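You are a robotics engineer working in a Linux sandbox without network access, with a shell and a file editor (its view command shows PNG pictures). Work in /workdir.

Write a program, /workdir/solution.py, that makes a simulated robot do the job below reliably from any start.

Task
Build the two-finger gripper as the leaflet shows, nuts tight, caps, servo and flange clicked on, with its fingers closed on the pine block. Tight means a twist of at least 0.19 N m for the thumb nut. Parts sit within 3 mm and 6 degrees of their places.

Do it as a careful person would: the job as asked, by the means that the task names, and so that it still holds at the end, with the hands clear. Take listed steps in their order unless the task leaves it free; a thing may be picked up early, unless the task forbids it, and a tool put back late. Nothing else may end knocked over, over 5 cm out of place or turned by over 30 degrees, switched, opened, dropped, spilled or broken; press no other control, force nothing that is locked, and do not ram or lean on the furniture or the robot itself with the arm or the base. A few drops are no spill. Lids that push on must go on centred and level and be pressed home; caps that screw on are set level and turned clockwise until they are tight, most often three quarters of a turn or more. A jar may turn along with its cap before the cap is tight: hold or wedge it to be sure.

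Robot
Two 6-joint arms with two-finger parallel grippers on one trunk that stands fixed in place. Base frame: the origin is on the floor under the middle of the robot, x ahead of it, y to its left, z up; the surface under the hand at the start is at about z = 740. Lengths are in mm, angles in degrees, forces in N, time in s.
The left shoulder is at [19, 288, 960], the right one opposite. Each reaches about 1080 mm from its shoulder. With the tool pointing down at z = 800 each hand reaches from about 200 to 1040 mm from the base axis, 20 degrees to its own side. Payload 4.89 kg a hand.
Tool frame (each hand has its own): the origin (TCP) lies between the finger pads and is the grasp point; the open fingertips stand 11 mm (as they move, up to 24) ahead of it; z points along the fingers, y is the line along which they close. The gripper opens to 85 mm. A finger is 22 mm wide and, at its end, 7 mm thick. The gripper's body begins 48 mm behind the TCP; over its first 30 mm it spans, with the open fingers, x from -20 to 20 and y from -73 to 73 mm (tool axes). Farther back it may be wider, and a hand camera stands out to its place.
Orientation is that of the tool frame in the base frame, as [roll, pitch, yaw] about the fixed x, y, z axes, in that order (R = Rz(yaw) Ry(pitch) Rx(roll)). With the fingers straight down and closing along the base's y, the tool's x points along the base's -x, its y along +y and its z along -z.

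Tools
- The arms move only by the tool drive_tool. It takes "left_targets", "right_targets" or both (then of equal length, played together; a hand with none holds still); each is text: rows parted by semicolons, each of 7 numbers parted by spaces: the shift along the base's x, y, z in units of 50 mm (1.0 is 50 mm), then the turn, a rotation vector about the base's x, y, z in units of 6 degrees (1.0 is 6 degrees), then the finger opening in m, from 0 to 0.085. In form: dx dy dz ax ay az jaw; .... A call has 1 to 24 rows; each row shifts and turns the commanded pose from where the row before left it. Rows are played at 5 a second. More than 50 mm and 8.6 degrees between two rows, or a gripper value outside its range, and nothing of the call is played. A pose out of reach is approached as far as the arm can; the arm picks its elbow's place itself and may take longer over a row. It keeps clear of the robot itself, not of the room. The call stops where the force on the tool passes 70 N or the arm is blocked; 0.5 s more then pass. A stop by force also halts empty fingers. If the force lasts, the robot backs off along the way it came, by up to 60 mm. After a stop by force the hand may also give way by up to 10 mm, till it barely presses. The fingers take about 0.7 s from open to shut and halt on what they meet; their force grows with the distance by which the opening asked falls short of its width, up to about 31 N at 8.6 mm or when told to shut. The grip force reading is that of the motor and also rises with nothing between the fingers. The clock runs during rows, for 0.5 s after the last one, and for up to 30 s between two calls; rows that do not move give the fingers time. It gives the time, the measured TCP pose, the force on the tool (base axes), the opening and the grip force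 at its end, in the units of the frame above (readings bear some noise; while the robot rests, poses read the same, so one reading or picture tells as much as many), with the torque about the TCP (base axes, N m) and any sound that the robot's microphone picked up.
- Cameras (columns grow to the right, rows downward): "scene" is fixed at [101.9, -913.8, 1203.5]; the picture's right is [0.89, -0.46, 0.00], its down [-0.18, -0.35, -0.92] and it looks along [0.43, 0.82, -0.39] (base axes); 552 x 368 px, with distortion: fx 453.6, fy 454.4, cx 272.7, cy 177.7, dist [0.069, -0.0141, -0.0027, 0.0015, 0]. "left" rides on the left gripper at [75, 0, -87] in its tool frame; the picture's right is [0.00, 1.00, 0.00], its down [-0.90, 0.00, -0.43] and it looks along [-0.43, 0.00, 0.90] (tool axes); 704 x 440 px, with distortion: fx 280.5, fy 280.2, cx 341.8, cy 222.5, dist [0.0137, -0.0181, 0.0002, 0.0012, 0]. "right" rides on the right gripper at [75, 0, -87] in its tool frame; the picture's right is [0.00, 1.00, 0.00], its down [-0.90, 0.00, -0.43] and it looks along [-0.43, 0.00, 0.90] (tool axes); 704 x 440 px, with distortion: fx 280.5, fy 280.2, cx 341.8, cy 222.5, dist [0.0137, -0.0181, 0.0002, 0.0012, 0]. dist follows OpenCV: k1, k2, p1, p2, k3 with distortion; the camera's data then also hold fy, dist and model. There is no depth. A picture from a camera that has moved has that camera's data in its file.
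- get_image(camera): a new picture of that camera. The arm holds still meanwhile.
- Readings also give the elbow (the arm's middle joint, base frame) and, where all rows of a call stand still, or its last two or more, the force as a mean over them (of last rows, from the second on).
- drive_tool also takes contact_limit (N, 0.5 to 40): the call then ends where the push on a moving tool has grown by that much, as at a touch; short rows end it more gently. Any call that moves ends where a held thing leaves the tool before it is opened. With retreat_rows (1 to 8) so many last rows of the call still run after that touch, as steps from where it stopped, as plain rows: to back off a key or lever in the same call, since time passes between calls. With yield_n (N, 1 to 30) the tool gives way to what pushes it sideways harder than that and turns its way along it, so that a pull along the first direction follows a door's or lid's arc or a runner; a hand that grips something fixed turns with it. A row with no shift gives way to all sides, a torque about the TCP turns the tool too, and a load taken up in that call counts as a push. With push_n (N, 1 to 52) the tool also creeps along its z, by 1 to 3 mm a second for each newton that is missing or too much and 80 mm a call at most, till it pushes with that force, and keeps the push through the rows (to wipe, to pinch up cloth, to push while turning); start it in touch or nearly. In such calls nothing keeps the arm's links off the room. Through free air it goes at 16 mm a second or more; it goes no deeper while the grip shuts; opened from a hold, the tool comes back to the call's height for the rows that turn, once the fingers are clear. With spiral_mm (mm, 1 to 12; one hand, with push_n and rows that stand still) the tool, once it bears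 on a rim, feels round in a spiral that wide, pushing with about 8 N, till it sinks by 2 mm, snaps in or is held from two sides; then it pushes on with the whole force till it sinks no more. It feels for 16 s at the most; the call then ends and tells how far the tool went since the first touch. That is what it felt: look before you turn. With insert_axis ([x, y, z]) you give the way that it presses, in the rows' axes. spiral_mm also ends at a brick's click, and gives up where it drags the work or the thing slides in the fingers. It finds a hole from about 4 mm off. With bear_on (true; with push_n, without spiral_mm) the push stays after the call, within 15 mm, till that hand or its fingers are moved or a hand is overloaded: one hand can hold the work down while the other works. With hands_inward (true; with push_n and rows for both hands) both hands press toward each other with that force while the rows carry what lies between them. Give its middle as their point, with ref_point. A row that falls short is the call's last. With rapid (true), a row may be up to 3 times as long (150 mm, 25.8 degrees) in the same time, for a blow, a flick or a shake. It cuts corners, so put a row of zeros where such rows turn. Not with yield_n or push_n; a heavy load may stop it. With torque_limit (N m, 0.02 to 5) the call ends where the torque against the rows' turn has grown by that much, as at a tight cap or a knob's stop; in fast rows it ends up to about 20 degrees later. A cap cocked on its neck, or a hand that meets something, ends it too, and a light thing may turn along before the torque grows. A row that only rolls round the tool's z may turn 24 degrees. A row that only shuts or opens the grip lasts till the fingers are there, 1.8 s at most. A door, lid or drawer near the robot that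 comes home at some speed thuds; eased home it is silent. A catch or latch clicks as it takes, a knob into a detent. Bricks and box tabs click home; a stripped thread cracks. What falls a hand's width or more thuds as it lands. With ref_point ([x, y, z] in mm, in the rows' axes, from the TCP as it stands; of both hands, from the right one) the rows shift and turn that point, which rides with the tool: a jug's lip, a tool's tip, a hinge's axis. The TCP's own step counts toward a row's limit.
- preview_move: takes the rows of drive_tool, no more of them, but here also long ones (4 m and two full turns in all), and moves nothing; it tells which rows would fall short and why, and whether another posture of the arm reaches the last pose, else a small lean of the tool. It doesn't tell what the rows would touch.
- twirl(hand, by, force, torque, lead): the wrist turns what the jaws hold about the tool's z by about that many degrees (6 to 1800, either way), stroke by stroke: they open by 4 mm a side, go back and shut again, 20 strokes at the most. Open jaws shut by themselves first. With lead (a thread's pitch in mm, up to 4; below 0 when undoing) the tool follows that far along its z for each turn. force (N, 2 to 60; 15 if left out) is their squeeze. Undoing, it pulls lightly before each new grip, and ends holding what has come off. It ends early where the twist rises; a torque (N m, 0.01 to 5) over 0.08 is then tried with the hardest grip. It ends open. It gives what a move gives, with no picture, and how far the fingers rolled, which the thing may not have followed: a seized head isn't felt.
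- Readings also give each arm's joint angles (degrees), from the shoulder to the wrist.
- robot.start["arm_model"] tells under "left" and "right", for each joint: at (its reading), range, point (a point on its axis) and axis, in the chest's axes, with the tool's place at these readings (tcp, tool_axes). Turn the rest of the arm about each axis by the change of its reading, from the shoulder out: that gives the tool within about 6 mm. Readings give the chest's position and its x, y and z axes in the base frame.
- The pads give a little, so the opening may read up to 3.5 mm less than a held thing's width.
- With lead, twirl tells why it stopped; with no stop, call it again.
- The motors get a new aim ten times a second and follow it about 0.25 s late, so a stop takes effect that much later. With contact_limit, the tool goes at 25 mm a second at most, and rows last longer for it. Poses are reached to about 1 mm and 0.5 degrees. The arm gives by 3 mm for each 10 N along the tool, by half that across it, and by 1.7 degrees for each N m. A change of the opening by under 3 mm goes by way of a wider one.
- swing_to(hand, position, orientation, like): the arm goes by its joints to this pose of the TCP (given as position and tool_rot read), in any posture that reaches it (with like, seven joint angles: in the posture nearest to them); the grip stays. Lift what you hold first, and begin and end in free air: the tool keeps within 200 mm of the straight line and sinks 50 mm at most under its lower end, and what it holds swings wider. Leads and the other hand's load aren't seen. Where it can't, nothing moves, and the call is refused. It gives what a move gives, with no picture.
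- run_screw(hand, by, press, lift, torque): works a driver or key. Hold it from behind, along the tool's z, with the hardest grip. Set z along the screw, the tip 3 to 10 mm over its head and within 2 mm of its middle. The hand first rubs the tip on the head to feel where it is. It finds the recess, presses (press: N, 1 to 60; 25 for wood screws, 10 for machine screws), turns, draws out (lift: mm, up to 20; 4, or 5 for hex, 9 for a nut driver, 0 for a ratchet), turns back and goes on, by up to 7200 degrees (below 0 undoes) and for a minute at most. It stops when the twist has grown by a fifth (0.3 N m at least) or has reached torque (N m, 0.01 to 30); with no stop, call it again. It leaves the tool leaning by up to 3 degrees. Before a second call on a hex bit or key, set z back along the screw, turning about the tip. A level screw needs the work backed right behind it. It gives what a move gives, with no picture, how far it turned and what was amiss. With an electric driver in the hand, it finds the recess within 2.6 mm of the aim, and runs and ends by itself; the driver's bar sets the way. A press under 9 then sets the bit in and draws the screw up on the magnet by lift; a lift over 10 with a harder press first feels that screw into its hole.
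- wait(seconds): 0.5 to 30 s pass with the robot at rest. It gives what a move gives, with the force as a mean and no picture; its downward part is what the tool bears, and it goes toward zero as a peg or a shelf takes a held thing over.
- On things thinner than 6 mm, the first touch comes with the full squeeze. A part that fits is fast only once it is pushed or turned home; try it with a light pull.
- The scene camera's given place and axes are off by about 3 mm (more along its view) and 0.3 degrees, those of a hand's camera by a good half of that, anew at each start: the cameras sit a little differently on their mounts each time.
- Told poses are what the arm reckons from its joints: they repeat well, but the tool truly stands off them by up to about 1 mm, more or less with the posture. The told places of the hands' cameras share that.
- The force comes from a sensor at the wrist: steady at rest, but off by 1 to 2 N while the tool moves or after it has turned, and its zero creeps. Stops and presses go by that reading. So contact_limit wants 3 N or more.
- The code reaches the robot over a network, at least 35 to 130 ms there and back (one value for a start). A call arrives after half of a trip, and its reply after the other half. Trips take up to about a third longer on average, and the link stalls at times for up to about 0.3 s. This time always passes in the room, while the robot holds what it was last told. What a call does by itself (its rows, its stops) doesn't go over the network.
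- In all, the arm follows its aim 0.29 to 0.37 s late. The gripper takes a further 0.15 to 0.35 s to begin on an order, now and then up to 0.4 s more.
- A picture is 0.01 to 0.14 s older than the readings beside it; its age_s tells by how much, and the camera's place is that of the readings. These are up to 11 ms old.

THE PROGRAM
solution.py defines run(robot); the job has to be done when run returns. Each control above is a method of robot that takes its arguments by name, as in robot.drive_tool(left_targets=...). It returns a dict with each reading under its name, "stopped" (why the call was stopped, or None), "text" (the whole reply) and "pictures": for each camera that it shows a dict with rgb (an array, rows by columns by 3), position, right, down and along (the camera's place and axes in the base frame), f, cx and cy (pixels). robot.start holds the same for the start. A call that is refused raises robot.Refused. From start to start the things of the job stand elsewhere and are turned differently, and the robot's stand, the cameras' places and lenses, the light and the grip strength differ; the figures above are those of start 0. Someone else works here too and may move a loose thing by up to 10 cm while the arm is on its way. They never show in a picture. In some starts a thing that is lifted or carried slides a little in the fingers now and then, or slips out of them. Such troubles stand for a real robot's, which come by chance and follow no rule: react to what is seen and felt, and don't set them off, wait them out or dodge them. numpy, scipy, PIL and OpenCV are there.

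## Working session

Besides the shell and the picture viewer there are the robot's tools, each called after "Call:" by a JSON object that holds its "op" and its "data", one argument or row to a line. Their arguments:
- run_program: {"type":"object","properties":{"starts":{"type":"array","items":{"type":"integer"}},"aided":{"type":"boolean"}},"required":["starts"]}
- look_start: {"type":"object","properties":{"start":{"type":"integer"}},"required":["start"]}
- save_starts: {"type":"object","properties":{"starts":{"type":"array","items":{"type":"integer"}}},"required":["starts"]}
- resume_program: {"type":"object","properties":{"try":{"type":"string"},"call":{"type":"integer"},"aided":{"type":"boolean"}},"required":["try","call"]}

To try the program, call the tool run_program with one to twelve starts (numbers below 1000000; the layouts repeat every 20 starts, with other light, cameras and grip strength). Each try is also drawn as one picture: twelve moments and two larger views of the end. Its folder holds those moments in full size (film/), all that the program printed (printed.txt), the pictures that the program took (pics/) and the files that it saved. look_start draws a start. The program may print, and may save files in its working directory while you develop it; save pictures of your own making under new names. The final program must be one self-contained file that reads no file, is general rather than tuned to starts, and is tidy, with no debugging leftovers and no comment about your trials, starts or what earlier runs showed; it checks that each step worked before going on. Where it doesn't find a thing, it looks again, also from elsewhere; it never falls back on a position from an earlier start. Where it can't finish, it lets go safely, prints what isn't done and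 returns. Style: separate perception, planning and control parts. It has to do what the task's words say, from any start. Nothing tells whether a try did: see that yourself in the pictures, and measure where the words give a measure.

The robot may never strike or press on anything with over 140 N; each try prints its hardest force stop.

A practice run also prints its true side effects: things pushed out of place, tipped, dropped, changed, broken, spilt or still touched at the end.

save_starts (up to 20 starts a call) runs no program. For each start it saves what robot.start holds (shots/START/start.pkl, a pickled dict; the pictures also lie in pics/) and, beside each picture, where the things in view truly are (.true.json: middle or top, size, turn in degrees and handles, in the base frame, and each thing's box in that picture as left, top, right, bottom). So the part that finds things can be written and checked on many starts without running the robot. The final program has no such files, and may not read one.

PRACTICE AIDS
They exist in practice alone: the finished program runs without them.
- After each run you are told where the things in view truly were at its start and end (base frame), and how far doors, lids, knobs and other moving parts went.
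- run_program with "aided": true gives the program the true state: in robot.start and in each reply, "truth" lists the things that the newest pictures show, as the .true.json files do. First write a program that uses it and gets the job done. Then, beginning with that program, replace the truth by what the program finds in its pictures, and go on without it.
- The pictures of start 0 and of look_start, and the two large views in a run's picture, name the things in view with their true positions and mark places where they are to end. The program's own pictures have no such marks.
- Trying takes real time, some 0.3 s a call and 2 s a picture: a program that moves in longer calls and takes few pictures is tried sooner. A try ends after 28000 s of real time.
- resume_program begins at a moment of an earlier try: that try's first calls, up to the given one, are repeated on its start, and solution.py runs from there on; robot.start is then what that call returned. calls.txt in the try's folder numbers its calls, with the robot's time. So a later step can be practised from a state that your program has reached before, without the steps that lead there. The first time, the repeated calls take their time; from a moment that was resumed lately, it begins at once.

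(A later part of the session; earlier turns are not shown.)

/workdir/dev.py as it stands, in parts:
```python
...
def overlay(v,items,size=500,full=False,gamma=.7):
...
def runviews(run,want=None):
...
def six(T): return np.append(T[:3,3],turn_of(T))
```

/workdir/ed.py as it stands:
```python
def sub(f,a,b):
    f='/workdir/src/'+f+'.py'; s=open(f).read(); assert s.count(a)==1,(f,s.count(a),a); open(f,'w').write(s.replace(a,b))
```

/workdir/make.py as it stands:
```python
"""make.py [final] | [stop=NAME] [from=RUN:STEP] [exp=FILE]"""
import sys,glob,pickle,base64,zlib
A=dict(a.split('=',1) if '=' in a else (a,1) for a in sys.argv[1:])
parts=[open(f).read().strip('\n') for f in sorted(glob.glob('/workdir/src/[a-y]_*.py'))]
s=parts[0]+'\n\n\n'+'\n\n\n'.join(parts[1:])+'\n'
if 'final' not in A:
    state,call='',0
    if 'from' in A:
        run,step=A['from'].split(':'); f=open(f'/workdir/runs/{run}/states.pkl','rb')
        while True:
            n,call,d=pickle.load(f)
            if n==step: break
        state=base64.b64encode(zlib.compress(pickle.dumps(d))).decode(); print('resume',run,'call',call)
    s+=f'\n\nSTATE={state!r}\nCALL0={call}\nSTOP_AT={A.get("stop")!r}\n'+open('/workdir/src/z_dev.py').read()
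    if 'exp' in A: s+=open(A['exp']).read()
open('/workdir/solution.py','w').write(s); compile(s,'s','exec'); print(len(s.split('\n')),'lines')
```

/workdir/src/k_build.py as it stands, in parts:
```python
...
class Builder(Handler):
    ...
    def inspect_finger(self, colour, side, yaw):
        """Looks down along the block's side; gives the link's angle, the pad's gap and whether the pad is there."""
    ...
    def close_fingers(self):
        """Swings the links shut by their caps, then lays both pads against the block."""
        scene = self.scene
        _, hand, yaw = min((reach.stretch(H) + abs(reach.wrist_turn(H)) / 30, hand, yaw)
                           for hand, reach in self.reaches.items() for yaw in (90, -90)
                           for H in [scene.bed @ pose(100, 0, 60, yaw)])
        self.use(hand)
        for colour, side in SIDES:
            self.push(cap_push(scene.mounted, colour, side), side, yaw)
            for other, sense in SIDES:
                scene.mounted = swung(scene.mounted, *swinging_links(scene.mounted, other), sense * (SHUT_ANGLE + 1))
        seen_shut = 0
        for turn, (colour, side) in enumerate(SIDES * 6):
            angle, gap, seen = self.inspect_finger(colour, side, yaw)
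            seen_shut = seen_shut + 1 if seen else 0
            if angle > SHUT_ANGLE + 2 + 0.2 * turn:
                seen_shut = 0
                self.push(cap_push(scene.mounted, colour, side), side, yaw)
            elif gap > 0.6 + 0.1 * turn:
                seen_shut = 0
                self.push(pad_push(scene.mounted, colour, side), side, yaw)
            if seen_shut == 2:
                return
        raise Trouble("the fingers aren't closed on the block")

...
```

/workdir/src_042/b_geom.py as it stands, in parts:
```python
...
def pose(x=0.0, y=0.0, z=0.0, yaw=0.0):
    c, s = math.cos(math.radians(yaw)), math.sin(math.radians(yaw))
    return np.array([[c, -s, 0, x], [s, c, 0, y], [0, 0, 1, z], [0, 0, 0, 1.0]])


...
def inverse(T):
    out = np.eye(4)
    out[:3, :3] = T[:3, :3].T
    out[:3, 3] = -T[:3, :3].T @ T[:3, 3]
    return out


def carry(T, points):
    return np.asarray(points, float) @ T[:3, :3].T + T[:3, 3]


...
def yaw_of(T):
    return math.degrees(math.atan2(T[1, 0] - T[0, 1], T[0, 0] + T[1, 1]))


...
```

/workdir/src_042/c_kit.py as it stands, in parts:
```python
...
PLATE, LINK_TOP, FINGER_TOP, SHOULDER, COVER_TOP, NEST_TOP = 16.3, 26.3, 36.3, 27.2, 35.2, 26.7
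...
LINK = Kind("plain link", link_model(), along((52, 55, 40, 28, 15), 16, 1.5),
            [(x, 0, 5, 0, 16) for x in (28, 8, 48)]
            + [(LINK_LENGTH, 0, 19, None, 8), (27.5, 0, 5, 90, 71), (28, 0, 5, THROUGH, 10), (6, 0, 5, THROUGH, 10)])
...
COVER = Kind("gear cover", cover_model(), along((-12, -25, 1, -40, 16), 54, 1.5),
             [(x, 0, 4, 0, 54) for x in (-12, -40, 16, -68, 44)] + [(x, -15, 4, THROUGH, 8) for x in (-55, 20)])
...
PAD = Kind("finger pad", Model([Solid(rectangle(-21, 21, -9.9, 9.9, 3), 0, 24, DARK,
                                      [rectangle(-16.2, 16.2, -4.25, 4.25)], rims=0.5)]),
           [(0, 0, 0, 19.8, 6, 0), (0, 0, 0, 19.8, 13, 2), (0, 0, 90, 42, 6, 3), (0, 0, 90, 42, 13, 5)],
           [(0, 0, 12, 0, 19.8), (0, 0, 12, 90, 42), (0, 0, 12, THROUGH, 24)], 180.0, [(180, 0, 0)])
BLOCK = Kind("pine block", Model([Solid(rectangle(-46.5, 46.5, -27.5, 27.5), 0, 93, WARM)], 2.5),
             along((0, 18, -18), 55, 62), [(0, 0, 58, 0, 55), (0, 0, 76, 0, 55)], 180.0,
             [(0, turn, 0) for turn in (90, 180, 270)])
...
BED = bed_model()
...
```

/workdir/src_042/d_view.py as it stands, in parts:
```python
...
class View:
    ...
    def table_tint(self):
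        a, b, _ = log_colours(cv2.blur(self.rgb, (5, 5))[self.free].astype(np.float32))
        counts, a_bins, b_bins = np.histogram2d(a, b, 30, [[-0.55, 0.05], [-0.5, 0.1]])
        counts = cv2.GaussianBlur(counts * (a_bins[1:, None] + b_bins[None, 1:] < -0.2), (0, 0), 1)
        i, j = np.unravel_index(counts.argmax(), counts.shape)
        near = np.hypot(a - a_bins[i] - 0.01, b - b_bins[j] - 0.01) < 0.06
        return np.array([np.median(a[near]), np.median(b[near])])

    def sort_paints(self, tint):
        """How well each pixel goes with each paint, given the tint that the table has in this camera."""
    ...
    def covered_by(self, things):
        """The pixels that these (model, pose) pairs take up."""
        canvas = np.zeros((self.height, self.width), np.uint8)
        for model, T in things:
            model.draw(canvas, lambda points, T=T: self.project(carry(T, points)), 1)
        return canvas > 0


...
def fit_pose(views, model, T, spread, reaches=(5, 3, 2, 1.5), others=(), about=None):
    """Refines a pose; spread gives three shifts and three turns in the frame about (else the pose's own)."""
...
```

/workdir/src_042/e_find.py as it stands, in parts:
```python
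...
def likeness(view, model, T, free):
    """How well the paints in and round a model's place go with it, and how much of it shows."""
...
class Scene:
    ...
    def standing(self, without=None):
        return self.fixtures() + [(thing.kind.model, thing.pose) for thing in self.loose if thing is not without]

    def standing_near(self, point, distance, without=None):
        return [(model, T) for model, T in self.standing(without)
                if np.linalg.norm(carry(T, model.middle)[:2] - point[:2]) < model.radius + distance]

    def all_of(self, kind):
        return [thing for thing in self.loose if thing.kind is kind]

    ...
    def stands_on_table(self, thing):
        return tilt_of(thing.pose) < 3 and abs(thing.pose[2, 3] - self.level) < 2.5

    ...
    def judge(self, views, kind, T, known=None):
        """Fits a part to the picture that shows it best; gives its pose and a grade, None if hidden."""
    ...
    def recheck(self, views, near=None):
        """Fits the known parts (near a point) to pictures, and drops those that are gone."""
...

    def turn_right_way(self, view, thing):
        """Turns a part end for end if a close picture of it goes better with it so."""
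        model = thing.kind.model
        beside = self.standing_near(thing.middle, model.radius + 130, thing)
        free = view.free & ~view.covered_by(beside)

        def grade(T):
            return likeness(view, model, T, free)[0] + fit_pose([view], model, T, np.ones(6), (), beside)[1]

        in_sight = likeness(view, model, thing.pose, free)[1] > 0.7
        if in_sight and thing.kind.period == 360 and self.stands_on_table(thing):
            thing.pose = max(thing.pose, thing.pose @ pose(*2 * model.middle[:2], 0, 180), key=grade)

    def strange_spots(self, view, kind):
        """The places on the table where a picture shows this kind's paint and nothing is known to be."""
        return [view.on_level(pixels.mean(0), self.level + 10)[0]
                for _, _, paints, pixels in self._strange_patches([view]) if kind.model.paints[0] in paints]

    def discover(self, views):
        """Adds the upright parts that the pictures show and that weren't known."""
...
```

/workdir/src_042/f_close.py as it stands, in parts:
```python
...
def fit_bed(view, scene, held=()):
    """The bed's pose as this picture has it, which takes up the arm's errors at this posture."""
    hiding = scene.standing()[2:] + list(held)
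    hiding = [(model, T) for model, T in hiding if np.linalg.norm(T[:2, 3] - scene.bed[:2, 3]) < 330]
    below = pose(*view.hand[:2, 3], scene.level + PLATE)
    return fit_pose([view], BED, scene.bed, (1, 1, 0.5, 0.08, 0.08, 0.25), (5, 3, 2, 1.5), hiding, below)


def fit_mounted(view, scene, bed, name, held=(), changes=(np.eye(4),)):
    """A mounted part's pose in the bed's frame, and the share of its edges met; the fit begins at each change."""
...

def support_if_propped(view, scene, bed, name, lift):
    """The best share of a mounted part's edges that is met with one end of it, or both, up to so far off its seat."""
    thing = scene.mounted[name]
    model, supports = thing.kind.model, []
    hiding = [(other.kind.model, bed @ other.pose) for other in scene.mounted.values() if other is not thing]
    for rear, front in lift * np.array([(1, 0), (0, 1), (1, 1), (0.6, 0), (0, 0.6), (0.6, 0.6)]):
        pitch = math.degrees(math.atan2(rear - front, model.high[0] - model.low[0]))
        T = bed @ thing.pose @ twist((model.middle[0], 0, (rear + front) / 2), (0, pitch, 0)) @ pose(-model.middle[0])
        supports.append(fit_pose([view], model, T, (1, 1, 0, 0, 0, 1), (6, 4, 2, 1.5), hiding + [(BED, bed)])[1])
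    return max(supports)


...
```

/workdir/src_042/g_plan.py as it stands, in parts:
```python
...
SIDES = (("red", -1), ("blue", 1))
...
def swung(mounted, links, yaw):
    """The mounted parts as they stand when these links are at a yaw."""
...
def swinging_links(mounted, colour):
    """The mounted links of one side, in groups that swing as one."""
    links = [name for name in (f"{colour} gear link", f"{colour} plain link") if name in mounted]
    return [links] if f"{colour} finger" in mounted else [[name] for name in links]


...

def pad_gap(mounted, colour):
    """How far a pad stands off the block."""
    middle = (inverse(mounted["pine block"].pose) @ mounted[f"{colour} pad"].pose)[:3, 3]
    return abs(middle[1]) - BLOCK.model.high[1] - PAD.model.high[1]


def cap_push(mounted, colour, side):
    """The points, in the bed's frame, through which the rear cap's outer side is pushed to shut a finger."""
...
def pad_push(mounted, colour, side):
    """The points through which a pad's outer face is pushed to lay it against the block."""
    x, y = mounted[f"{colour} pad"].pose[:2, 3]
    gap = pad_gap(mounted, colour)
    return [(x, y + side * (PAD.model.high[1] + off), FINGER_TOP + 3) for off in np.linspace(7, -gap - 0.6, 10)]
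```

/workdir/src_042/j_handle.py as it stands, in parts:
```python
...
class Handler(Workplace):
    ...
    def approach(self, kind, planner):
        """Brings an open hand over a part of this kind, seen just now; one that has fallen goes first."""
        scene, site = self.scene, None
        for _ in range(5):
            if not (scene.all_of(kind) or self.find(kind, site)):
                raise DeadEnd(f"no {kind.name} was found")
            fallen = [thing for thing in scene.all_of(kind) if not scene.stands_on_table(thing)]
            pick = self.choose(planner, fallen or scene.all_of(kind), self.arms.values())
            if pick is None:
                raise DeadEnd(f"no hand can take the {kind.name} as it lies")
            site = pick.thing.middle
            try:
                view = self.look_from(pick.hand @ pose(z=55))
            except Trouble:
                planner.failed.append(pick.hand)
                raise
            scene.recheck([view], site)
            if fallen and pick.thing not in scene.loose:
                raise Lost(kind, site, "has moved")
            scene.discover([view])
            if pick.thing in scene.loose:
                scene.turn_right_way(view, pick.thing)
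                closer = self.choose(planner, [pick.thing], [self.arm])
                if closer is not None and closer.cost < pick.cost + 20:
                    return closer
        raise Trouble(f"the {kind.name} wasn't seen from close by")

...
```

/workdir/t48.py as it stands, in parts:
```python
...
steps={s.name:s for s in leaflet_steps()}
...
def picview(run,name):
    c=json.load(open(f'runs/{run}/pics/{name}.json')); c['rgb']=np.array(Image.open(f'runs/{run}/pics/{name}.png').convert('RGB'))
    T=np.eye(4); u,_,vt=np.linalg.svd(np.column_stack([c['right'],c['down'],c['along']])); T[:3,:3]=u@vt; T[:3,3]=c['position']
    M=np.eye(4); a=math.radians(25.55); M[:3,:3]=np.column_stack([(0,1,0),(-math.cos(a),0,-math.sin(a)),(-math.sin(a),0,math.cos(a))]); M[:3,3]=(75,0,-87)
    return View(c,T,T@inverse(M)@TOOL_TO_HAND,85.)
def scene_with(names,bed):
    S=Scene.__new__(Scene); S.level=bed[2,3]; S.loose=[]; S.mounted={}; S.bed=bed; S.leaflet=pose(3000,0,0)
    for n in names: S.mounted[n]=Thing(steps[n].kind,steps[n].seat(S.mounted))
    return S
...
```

View /workdir/tmp/a.png

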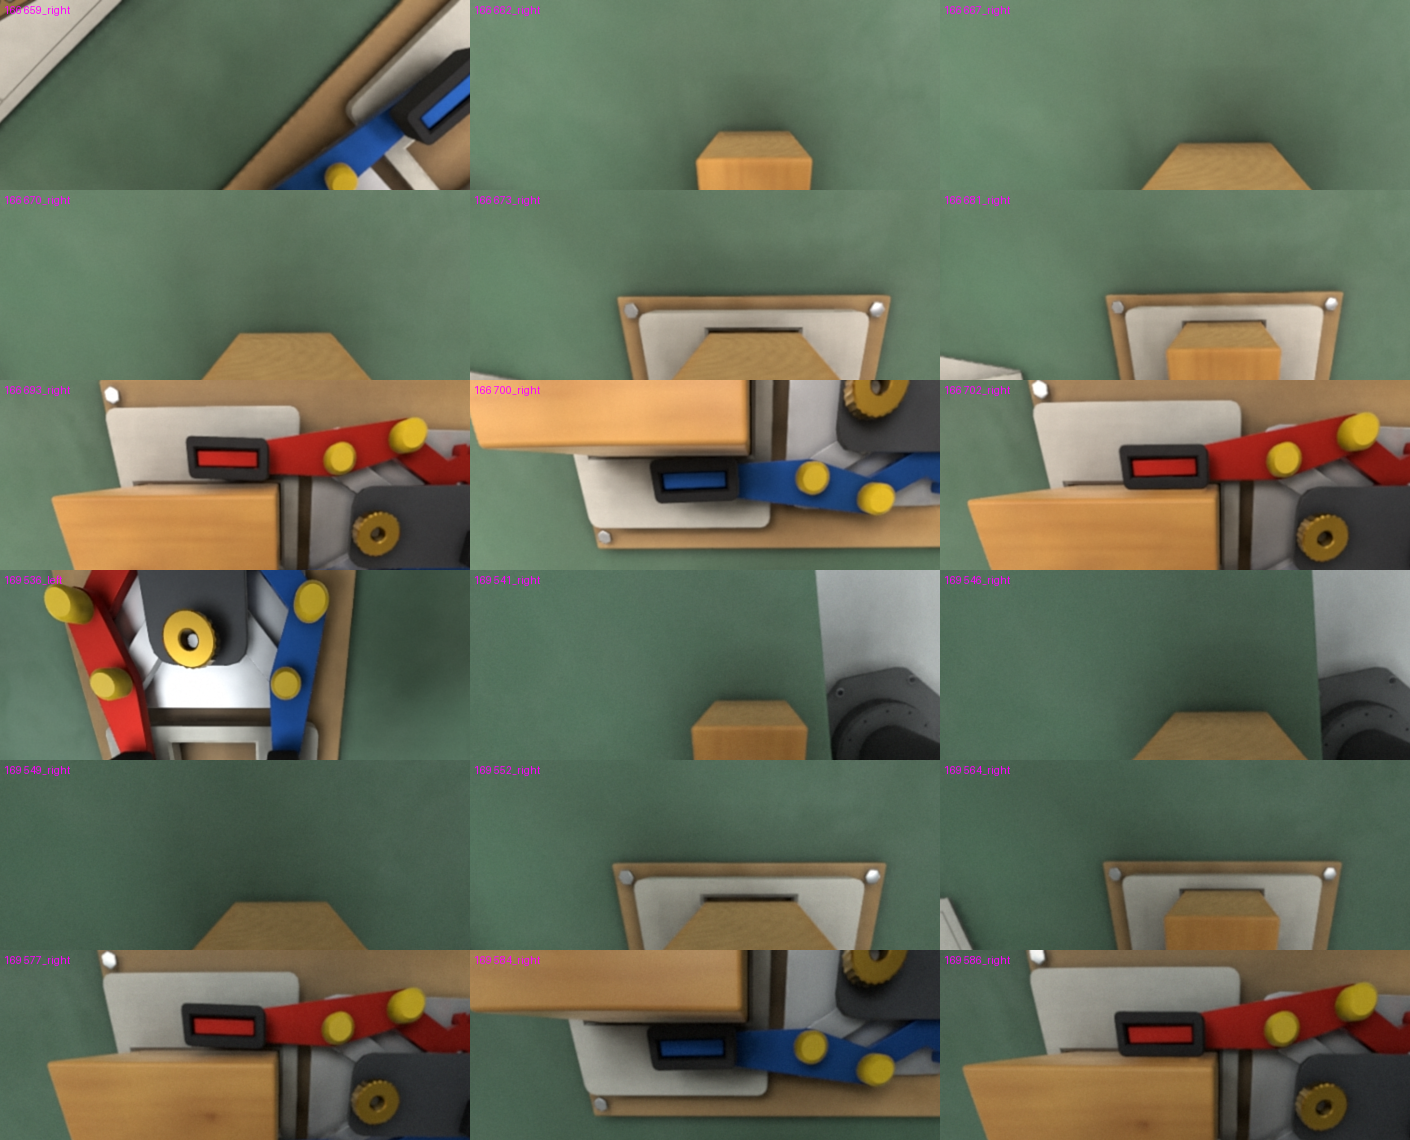

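View /workdir/tmp/b.png

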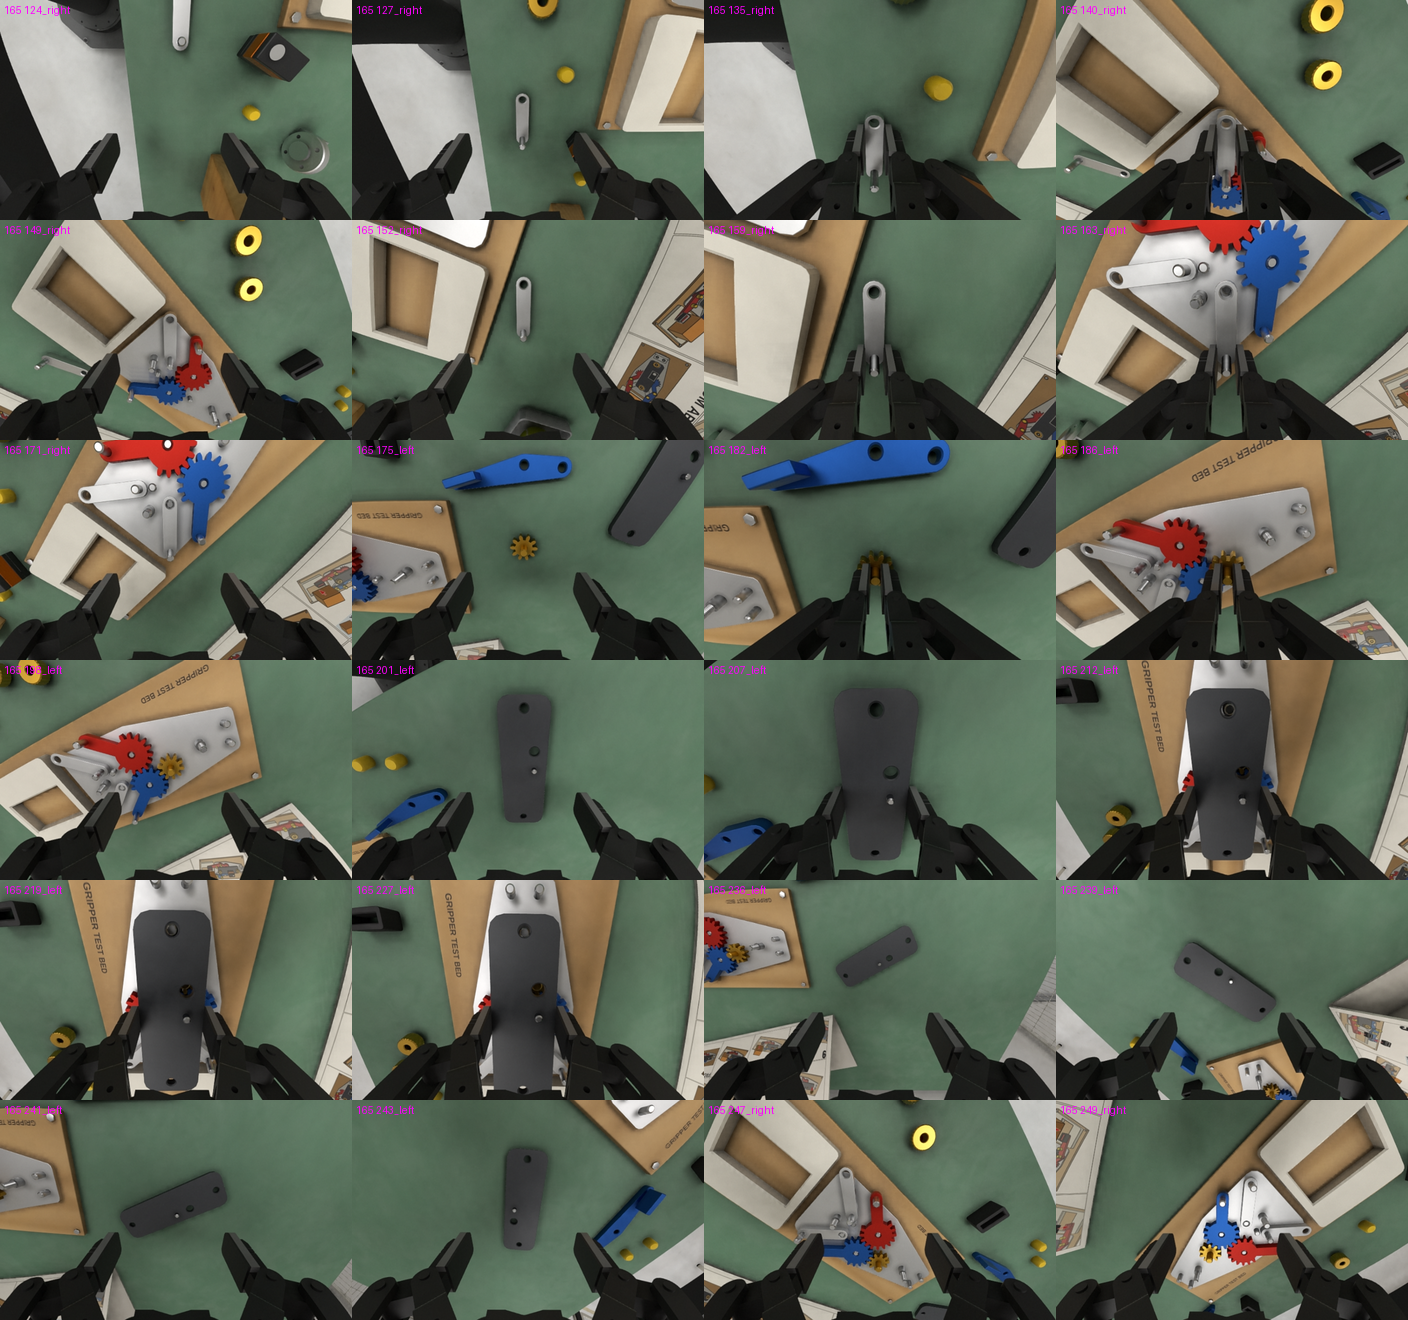

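```bash
cd /workdir && export OMP_NUM_THREADS=1 && cat > t50.py <<'EOF'
from t48 import *
N=list(steps)
def closed_scene(bed):
    S=scene_with(N,bed)
    for c,s in SIDES: S.mounted=swung(S.mounted,*swinging_links(S.mounted,c),s*31)
    return S
def prepared(run,p,S):
    v=picview(run,p); bed=S.bed
    b,s=fit_pose([v],BED,bed,(3,3,3,.4,.4,.5),(7,5,3,2,1.5),S.standing()[2:])
    v.place=bed@inverse(b)@v.place; v.hand=bed@inverse(b)@v.hand; return v
if __name__=='__main__':
  ims=[]
  for run,p,bed,colour,side in (('042_start166','700_right',pose(595,-10.3,739.3,-90),'blue',1),('042_start169','584_right',pose(545,39.7,739.3,-90),'blue',1),
     ('042_start166','693_right',pose(595,-10.3,739.3,-90),'red',-1),('042_start166','702_right',pose(595,-10.3,739.3,-90),'red',-1)):
    S=closed_scene(bed); v=prepared(run,p,S); b,sb=fit_bed(v,S)
    print(run,p,'bed',round(sb,2))
    for name, changes in ((f"{colour} gear link", [pose(yaw=side * turn) for turn in range(-4, 17, 4)]),("pine block", [pose()]),(f"{colour} pad", [pose(y=y) for y in range(-8, 9, 2)])):
        if 'pad' in name:
            for c in changes:
                T,s=fit_mounted(v,S,b,name,(),[c]); print('      ',c[1,3],six(T)[[0,1,5]],round(s,2))
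        S.mounted[name].pose, support = fit_mounted(v, S, b, name, (), changes)
        print('   ',name,six(S.mounted[name].pose),round(support,2))
    print('   gap',pad_gap(S.mounted,colour))
    ims.append(overlay(v,[(S.mounted[n].kind.model,b@S.mounted[n].pose,[(t.kind.model,b@t.pose) for m,t in S.mounted.items() if m!=n]) for n in (f'{colour} pad','pine block')],700))
  Image.fromarray(np.vstack([np.hstack(ims[:2])[150:550],np.hstack(ims[2:])[150:550]])).save('tmp/a.png')
EOF
python t50.py
```

```text
042_start166 700_right bed 0.91
    blue gear link [ 0.02 23.82 16.3  -0.   -0.   29.61] 0.67
    pine block [165.11   0.17  10.     0.     0.     0.49] 0.75
       -8.0 [146.08  29.84   0.16] 0.28
       -6.0 [146.03  34.06   0.54] 0.51
       -4.0 [146.04  34.1    0.54] 0.51
       -2.0 [146.03  34.15   0.55] 0.51
       0.0 [145.82  39.73  -0.09] 0.49
       2.0 [145.81  39.78  -0.12] 0.5
       4.0 [145.88  40.9    1.04] 0.57
       6.0 [145.77  46.68   0.4 ] 0.32
       8.0 [145.76  46.86   0.51] 0.33
    blue pad [145.88  40.9   36.3   -0.    -0.     1.04] 0.57
   gap 3.4929018072305293
042_start169 584_right bed 0.87
    blue gear link [-0.03 23.85 16.3   0.   -0.   32.16] 0.59
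    pine block [165.01   0.07  10.     0.    -0.    -0.32] 0.66
       -8.0 [145.35  30.49   0.09] 0.24
       -6.0 [145.32  34.18   0.51] 0.52
       -4.0 [145.31  34.16   0.49] 0.52
       -2.0 [145.33  34.18   0.51] 0.52
       0.0 [145.24  39.66   0.07] 0.46
       2.0 [145.24  39.66   0.  ] 0.46
       4.0 [145.23  40.99   0.28] 0.52
       6.0 [145.22  45.73   0.05] 0.23
       8.0 [145.22  46.89   0.01] 0.34
    blue pad [145.23  40.99  36.3    0.     0.     0.28] 0.52
   gap 3.406755614401076
042_start166 693_right bed 0.86
    red gear link [  0.06 -23.8   16.3   -0.    -0.   -31.65] 0.67
    pine block [165.29   0.12  10.     0.     0.     0.26] 0.74
       -8.0 [144.78 -47.48  -0.03] 0.29
       -6.0 [144.86 -41.4   -1.35] 0.72
       -4.0 [144.87 -41.37  -1.48] 0.73
       -2.0 [144.87 -41.35  -1.53] 0.73
       0.0 [144.73 -39.34   0.43] 0.45
       2.0 [144.94 -35.12  -0.3 ] 0.52
       4.0 [144.94 -35.08  -0.39] 0.52
       6.0 [144.93 -35.05  -0.45] 0.52
       8.0 [145.29 -27.88  -0.41] 0.5
    red pad [144.87 -41.35  36.3   -0.    -0.    -1.53] 0.73
   gap 3.981496934598985
042_start166 702_right bed 0.87
    red gear link [  0.06 -23.84  16.3   -0.     0.   -31.75] 0.71
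    pine block [165.24   0.51  10.     0.    -0.     0.15] 0.7
       -8.0 [144.81 -43.36   0.53] 0.29
       -6.0 [144.77 -43.03   0.2 ] 0.34
       -4.0 [144.78 -42.93   0.33] 0.35
       -2.0 [144.77 -42.87   0.23] 0.35
       0.0 [144.8  -36.97   0.07] 0.76
       2.0 [144.79 -36.95   0.05] 0.77
       4.0 [144.8  -36.92   0.04] 0.77
       6.0 [144.78 -30.72   0.48] 0.49
       8.0 [144.77 -30.67   0.56] 0.5
    red pad [144.8  -36.92  36.3   -0.    -0.     0.04] 0.77
   gap -0.014792489952116128
```

View /workdir/tmp/a.png

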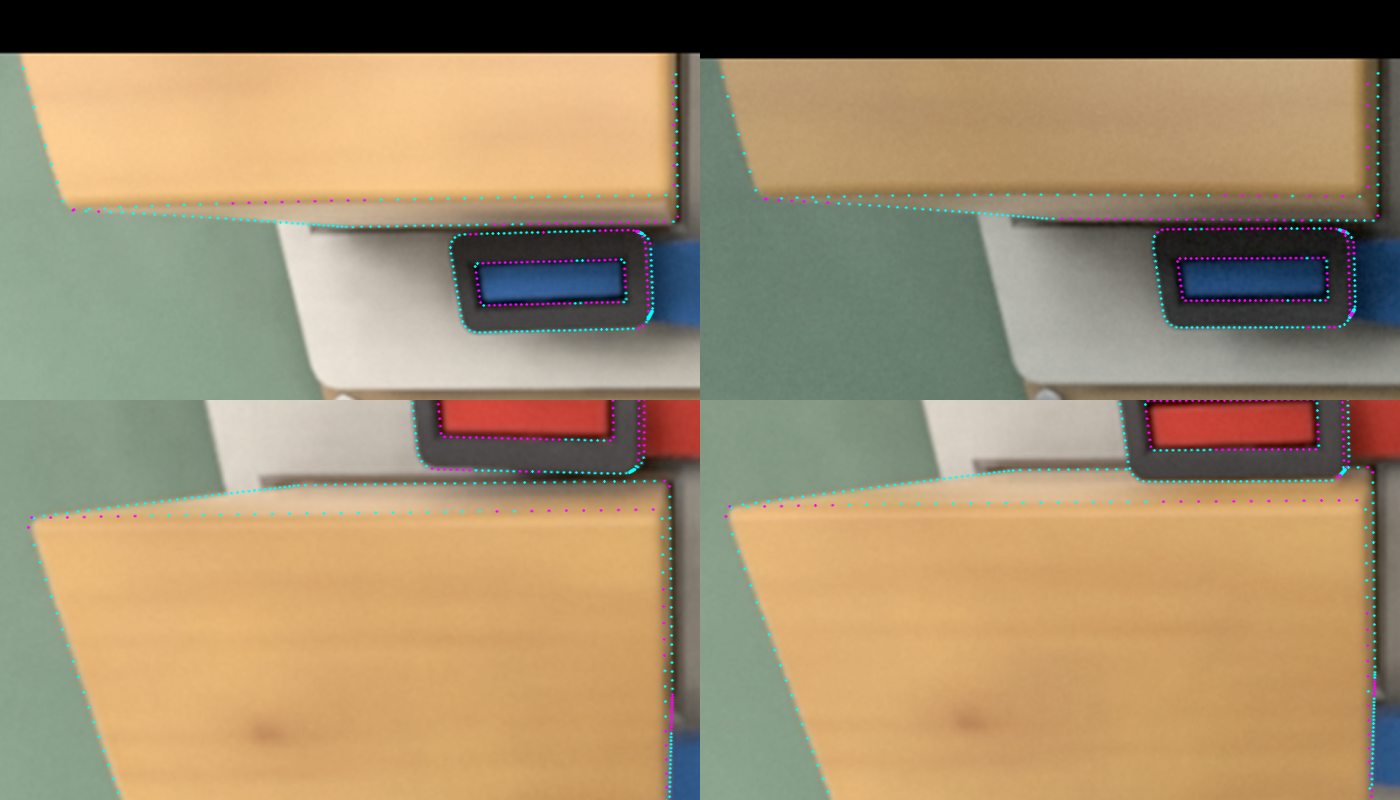

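```bash
cd /workdir && export OMP_NUM_THREADS=1 && python - <<'EOF'
from ed import sub
s=open('src/e_find.py').read()
a=s.index('    def turn_right_way'); b=s.index('    def strange_spots')
s=s[:a]+'''    def set_right(self, view, thing):
        """Corrects an upright part that a close picture shows shifted along its length, or end for end."""
        kind, model = thing.kind, thing.kind.model
        if kind.period < 360 or not self.stands_on_table(thing):
            return
        beside = self.standing_near(thing.middle, model.radius + 130, thing)
        free, half_turn = view.free & ~view.covered_by(beside), pose(*2 * model.middle[:2], 0, 180)

        def grade(T):
            return (likeness(view, model, T, free)[0] + fit_pose([view], model, T, np.ones(6), (), beside)[1]) / 2

        fits = [self.judge([view], kind, T @ pose(shift), thing)
                for T in (thing.pose, thing.pose @ half_turn) for shift in range(-30, 31, 6)]
        T, best = max(fits, key=lambda fit: fit[1] or 0)
        if best and best > grade(thing.pose) + 0.03:
            thing.pose = T
        if likeness(view, model, thing.pose, free)[1] > 0.7:
            thing.pose = max(thing.pose, thing.pose @ half_turn, key=grade)

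'''+s[b:]
open('src/e_find.py','w').write(s)
sub('j_handle','scene.turn_right_way(view','scene.set_right(view')
sub('g_plan','''def pad_gap(mounted, colour):
    """How far a pad stands off the block."""
    middle = (inverse(mounted["pine block"].pose) @ mounted[f"{colour} pad"].pose)[:3, 3]
    return abs(middle[1]) - BLOCK.model.high[1] - PAD.model.high[1]


''','')
sub('g_plan','''    x, y = mounted[f"{colour} pad"].pose[:2, 3]
    gap = pad_gap(mounted, colour)
    return [(x, y + side * (PAD.model.high[1] + off), FINGER_TOP + 3) for off in np.linspace(7, -gap - 0.6, 10)]
''','''    pad = mounted[f"{colour} pad"].pose
    (x, y), gap = pad[:2, 3], pad_gap(mounted, pad)
    offsets = np.linspace(max(7, 10 - gap), -gap - 0.6, 10)
    return [(x, y + side * (PAD.model.high[1] + off), FINGER_TOP + 3) for off in offsets]
''')
sub('f_close','''def support_if_propped(''','''def pad_gap(mounted, pad):
    """How far a pad at this pose stands off the block."""
    return abs((inverse(mounted["pine block"].pose) @ pad)[1, 3]) - BLOCK.model.high[1] - PAD.model.high[1]


def fit_pad(view, scene, bed, name):
    """A pad's pose beside the block, and the share of its edges met; a fit inside the block counts as none."""
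    fits = [fit_mounted(view, scene, bed, name, (), [pose(y=y)]) for y in range(-8, 9, 2)]
    possible = [fit for fit in fits if pad_gap(scene.mounted, fit[0]) > -1.6]
    return max(possible, key=lambda fit: fit[1], default=(scene.mounted[name].pose, 0.0))


def support_if_propped(''')
sub('k_build','''        for name, changes in ((f"{colour} gear link", [pose(yaw=side * turn) for turn in range(-4, 17, 4)]),
                              ("pine block", [pose()]),
                              (f"{colour} pad", [pose(y=y) for y in range(-8, 9, 2)])):
            scene.mounted[name].pose, support = fit_mounted(view, scene, bed, name, (), changes)
        return side * yaw_of(scene.mounted[f"{colour} gear link"].pose), pad_gap(scene.mounted, colour), support > 0.47
''','''        link, pad = scene.mounted[f"{colour} gear link"], scene.mounted[f"{colour} pad"]
        swings = [pose(yaw=side * turn) for turn in range(-4, 17, 4)]
        link.pose = fit_mounted(view, scene, bed, f"{colour} gear link", (), swings)[0]
        scene.mounted["pine block"].pose = fit_mounted(view, scene, bed, "pine block")[0]
        pad.pose, support = fit_pad(view, scene, bed, f"{colour} pad")
        return side * yaw_of(link.pose), pad_gap(scene.mounted, pad.pose), support > 0.47
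''')
sub('k_build','''            elif gap > 0.6 + 0.1 * turn:''','''            elif turn < len(SIDES) or gap > 0.6 + 0.1 * turn:''')
EOF
grep -n "pad_gap" src/*.py
cat > t51.py <<'EOF'
from t50 import *
import multiprocessing as mp
def insp(S,v,colour,side):
    B=Builder.__new__(Builder); B.scene=S; B.look_from=lambda g:v
    return B.inspect_finger(colour,side,90)
def one(run):
    V=runviews(run,lambda p:p['caller'][1]=='inspect_finger'); out=[]
    tr=open(f'runs/{run}/trace.txt').read().split('\n')
    old=[l for l in tr if l.startswith(' finger')]
    for v,l in zip([v for v in V if v],old):
        c=l.split()[1]; o=[float(x) for x in l.split('[')[1].strip(']').split()]
        r=insp(v.scene,v,c,dict(SIDES)[c]); out.append((run,c,o[1],r[1],o[2],r[2]))
    return out
for run,p,bed,colour,side in (('042_start166','700_right',pose(595,-10.3,739.3,-90),'blue',1),('042_start169','584_right',pose(545,39.7,739.3,-90),'blue',1)):
    for dy in (0,-.7,.7,-1.4):
        S=closed_scene(bed); v=prepared(run,p,S); S.mounted['blue pad'].pose=pose(y=dy)@S.mounted['blue pad'].pose; print(run,insp(S,v,colour,side))
runs=[r.split('/')[-1] for r in sorted(glob.glob('runs/03[4679]_start*'))]
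with mp.Pool(2) as P: R=sum(P.map(one,runs),[])
print(len(R),'changed',[r for r in R if abs(r[2]-r[3])>.05 or r[4]!=r[5]]); print('lowest gaps',np.sort([r[3] for r in R])[:12])
EOF
time python t51.py
```

```text
src/f_close.py:39:def pad_gap(mounted, pad):
src/f_close.py:47:    possible = [fit for fit in fits if pad_gap(scene.mounted, fit[0]) > -1.6]
src/g_plan.py:122:    (x, y), gap = pad[:2, 3], pad_gap(mounted, pad)
src/k_build.py:249:        return side * yaw_of(link.pose), pad_gap(scene.mounted, pad.pose), support > 0.47
042_start166 (29.611873959779533, np.float64(3.4929018072305293), np.True_)
042_start166 (29.611873959779533, np.float64(3.5532918963839517), np.True_)
042_start166 (29.611873959779533, np.float64(3.0768474324949135), np.True_)
042_start166 (29.611873959779533, np.float64(3.5204467583941774), np.True_)
042_start169 (32.15556589832287, np.float64(3.406755614401076), np.True_)
042_start169 (32.15556589832287, np.float64(3.4630649941033465), np.True_)
042_start169 (32.15556589832287, np.float64(3.4070827179899705), np.True_)
042_start169 (32.15556589832287, np.float64(3.4572998150199137), np.True_)
202 changed []
lowest gaps [-0.96 -0.38 -0.34 -0.27 -0.18 -0.17 -0.14 -0.11 -0.11 -0.09 -0.09 -0.08]
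real	0m43.081s
user	1m17.191s
sys	0m2.192s
```

```bash
cd /workdir && export OMP_NUM_THREADS=1 && cat > t52.py <<'EOF'
from t48 import *
import multiprocessing as mp
def one(run):
    V=runviews(run,lambda p:p['caller'][1]=='approach' and p['step'] in steps and steps[p['step']].kind.period==360); out=[]
    for k,v in enumerate(V):
        if v is None: continue
        S=v.scene; kind=steps[v.meta['step']].kind
        things=S.all_of(kind)
        if not things: continue
        tgt=carry(v.hand,(0,0,-75)); th=min(things,key=lambda t:np.linalg.norm(t.middle-tgt))
        S.recheck([v],th.middle)
        if th not in S.loose: continue
        T=th.pose.copy(); t=time.process_time()
        S.set_right(v,th); d=six(inverse(T)@th.pose); t=time.process_time()-t; rec=None
        if kind in (LINK,COVER) and S.stands_on_table(th):
            T=th.pose.copy(); rng=np.random.default_rng(k+int(run[9:]))
            th.pose=T@pose(rng.uniform(-28,28),rng.uniform(-1,1))@pose(*2*kind.model.middle[:2]*(f:=rng.integers(2)),0,180*f)
            S.recheck([v],th.middle)
            if th in S.loose:
                S.set_right(v,th); rec=np.abs(six(inverse(T)@th.pose)).max()
        out.append((run,k,kind.name,d,t,rec))
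    return out
runs=[r.split('/')[-1] for r in sorted(glob.glob('runs/03[79]_start*'))]
with mp.Pool(2) as P: R=sum(P.map(one,runs),[])
print(len(R),'changed',[r[:4] for r in R if np.abs(r[3]).max()>1e-6],'time',np.mean([r[4] for r in R]))
print('spoilt',sum(r[5] is not None for r in R),'not recovered',[(r[0],r[1],r[2],r[5]) for r in R if r[5] is not None and r[5]>1])
v=picview('042_start165','127_right'); v.sort_paints(v.table_tint())
S=scene_with([],pose(545,39.7,739.3,-90)); S.table=np.float32([[[250,-700]],[[900,-700]],[[900,700]],[[250,700]]]); S.others=np.zeros((0,3)); S.discover([v])
th=S.all_of(LINK)[0]; T=th.pose.copy(); print('165 link',th.middle,yaw_of(T))
for sh in (-14,14):
    th.pose=T@pose(sh)@pose(55,0,0,180); print(' wrong grade',S.judge([v],LINK,th.pose,th)[1]); S.recheck([v],th.middle); S.set_right(v,th); print(' ->',th in S.loose,six(inverse(T)@th.pose))
EOF
time python t52.py
```

```text
251 changed [('039_start143', 42, 'plain link', array([ 55.01,   0.  ,   0.  ,   0.  ,   0.  , 180.  ]))] time 0.3679527669880478
spoilt 90 not recovered []
165 link [ 357.65 -176.14  753.55] -89.99675334520518
 wrong grade 0.44230838203284795
 -> True [-0.02  0.    0.    0.    0.   -0.01]
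 wrong grade 0.5689650617860689
 -> True [-0.01  0.    0.    0.    0.   -0.  ]
real	1m14.684s
user	2m17.337s
sys	0m0.563s
```

```bash
cd /workdir && export OMP_NUM_THREADS=1 && python make.py final && awk 'length>120' solution.py; cp -r src src_043; cp solution.py tmp/final_043.py; wc -l solution.py; python -c "import ast;ast.parse(open('solution.py').read());print('ok')"; diff tmp/final_042.py solution.py; python -m pyflakes solution.py 2>&1 | head
```

```text
2584 lines
2583 solution.py
ok
871,873c871,875
<     def turn_right_way(self, view, thing):
<         """Turns a part end for end if a close picture of it goes better with it so."""
<         model = thing.kind.model
---
>     def set_right(self, view, thing):
>         """Corrects an upright part that a close picture shows shifted along its length, or end for end."""
>         kind, model = thing.kind, thing.kind.model
>         if kind.period < 360 or not self.stands_on_table(thing):
>             return
875c877
<         free = view.free & ~view.covered_by(beside)
---
>         free, half_turn = view.free & ~view.covered_by(beside), pose(*2 * model.middle[:2], 0, 180)
878c880
<             return likeness(view, model, T, free)[0] + fit_pose([view], model, T, np.ones(6), (), beside)[1]
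---
>             return (likeness(view, model, T, free)[0] + fit_pose([view], model, T, np.ones(6), (), beside)[1]) / 2
880,882c882,888
<         in_sight = likeness(view, model, thing.pose, free)[1] > 0.7
<         if in_sight and thing.kind.period == 360 and self.stands_on_table(thing):
<             thing.pose = max(thing.pose, thing.pose @ pose(*2 * model.middle[:2], 0, 180), key=grade)
---
>         fits = [self.judge([view], kind, T @ pose(shift), thing)
>                 for T in (thing.pose, thing.pose @ half_turn) for shift in range(-30, 31, 6)]
>         T, best = max(fits, key=lambda fit: fit[1] or 0)
>         if best and best > grade(thing.pose) + 0.03:
>             thing.pose = T
>         if likeness(view, model, thing.pose, free)[1] > 0.7:
>             thing.pose = max(thing.pose, thing.pose @ half_turn, key=grade)
992a999,1010
> def pad_gap(mounted, pad):
>     """How far a pad at this pose stands off the block."""
>     return abs((inverse(mounted["pine block"].pose) @ pad)[1, 3]) - BLOCK.model.high[1] - PAD.model.high[1]
> 
> 
> def fit_pad(view, scene, bed, name):
>     """A pad's pose beside the block, and the share of its edges met; a fit inside the block counts as none."""
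>     fits = [fit_mounted(view, scene, bed, name, (), [pose(y=y)]) for y in range(-8, 9, 2)]
>     possible = [fit for fit in fits if pad_gap(scene.mounted, fit[0]) > -1.6]
>     return max(possible, key=lambda fit: fit[1], default=(scene.mounted[name].pose, 0.0))
> 
> 
1347,1352d1364
< def pad_gap(mounted, colour):
<     """How far a pad stands off the block."""
<     middle = (inverse(mounted["pine block"].pose) @ mounted[f"{colour} pad"].pose)[:3, 3]
<     return abs(middle[1]) - BLOCK.model.high[1] - PAD.model.high[1]
< 
< 
1362,1364c1374,1377
<     x, y = mounted[f"{colour} pad"].pose[:2, 3]
<     gap = pad_gap(mounted, colour)
<     return [(x, y + side * (PAD.model.high[1] + off), FINGER_TOP + 3) for off in np.linspace(7, -gap - 0.6, 10)]
---
>     pad = mounted[f"{colour} pad"].pose
>     (x, y), gap = pad[:2, 3], pad_gap(mounted, pad)
>     offsets = np.linspace(max(7, 10 - gap), -gap - 0.6, 10)
>     return [(x, y + side * (PAD.model.high[1] + off), FINGER_TOP + 3) for off in offsets]
2185c2198
<                 scene.turn_right_way(view, pick.thing)
---
>                 scene.set_right(view, pick.thing)
2502,2506c2515,2520
<         for name, changes in ((f"{colour} gear link", [pose(yaw=side * turn) for turn in range(-4, 17, 4)]),
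<                               ("pine block", [pose()]),
<                               (f"{colour} pad", [pose(y=y) for y in range(-8, 9, 2)])):
<             scene.mounted[name].pose, support = fit_mounted(view, scene, bed, name, (), changes)
<         return side * yaw_of(scene.mounted[f"{colour} gear link"].pose), pad_gap(scene.mounted, colour), support > 0.47
---
>         link, pad = scene.mounted[f"{colour} gear link"], scene.mounted[f"{colour} pad"]
>         swings = [pose(yaw=side * turn) for turn in range(-4, 17, 4)]
>         link.pose = fit_mounted(view, scene, bed, f"{colour} gear link", (), swings)[0]
>         scene.mounted["pine block"].pose = fit_mounted(view, scene, bed, "pine block")[0]
>         pad.pose, support = fit_pad(view, scene, bed, f"{colour} pad")
>         return side * yaw_of(link.pose), pad_gap(scene.mounted, pad.pose), support > 0.47
2526c2540
<             elif gap > 0.6 + 0.1 * turn:
---
>             elif turn < len(SIDES) or gap > 0.6 + 0.1 * turn:
python3.13: No module named pyflakes
```

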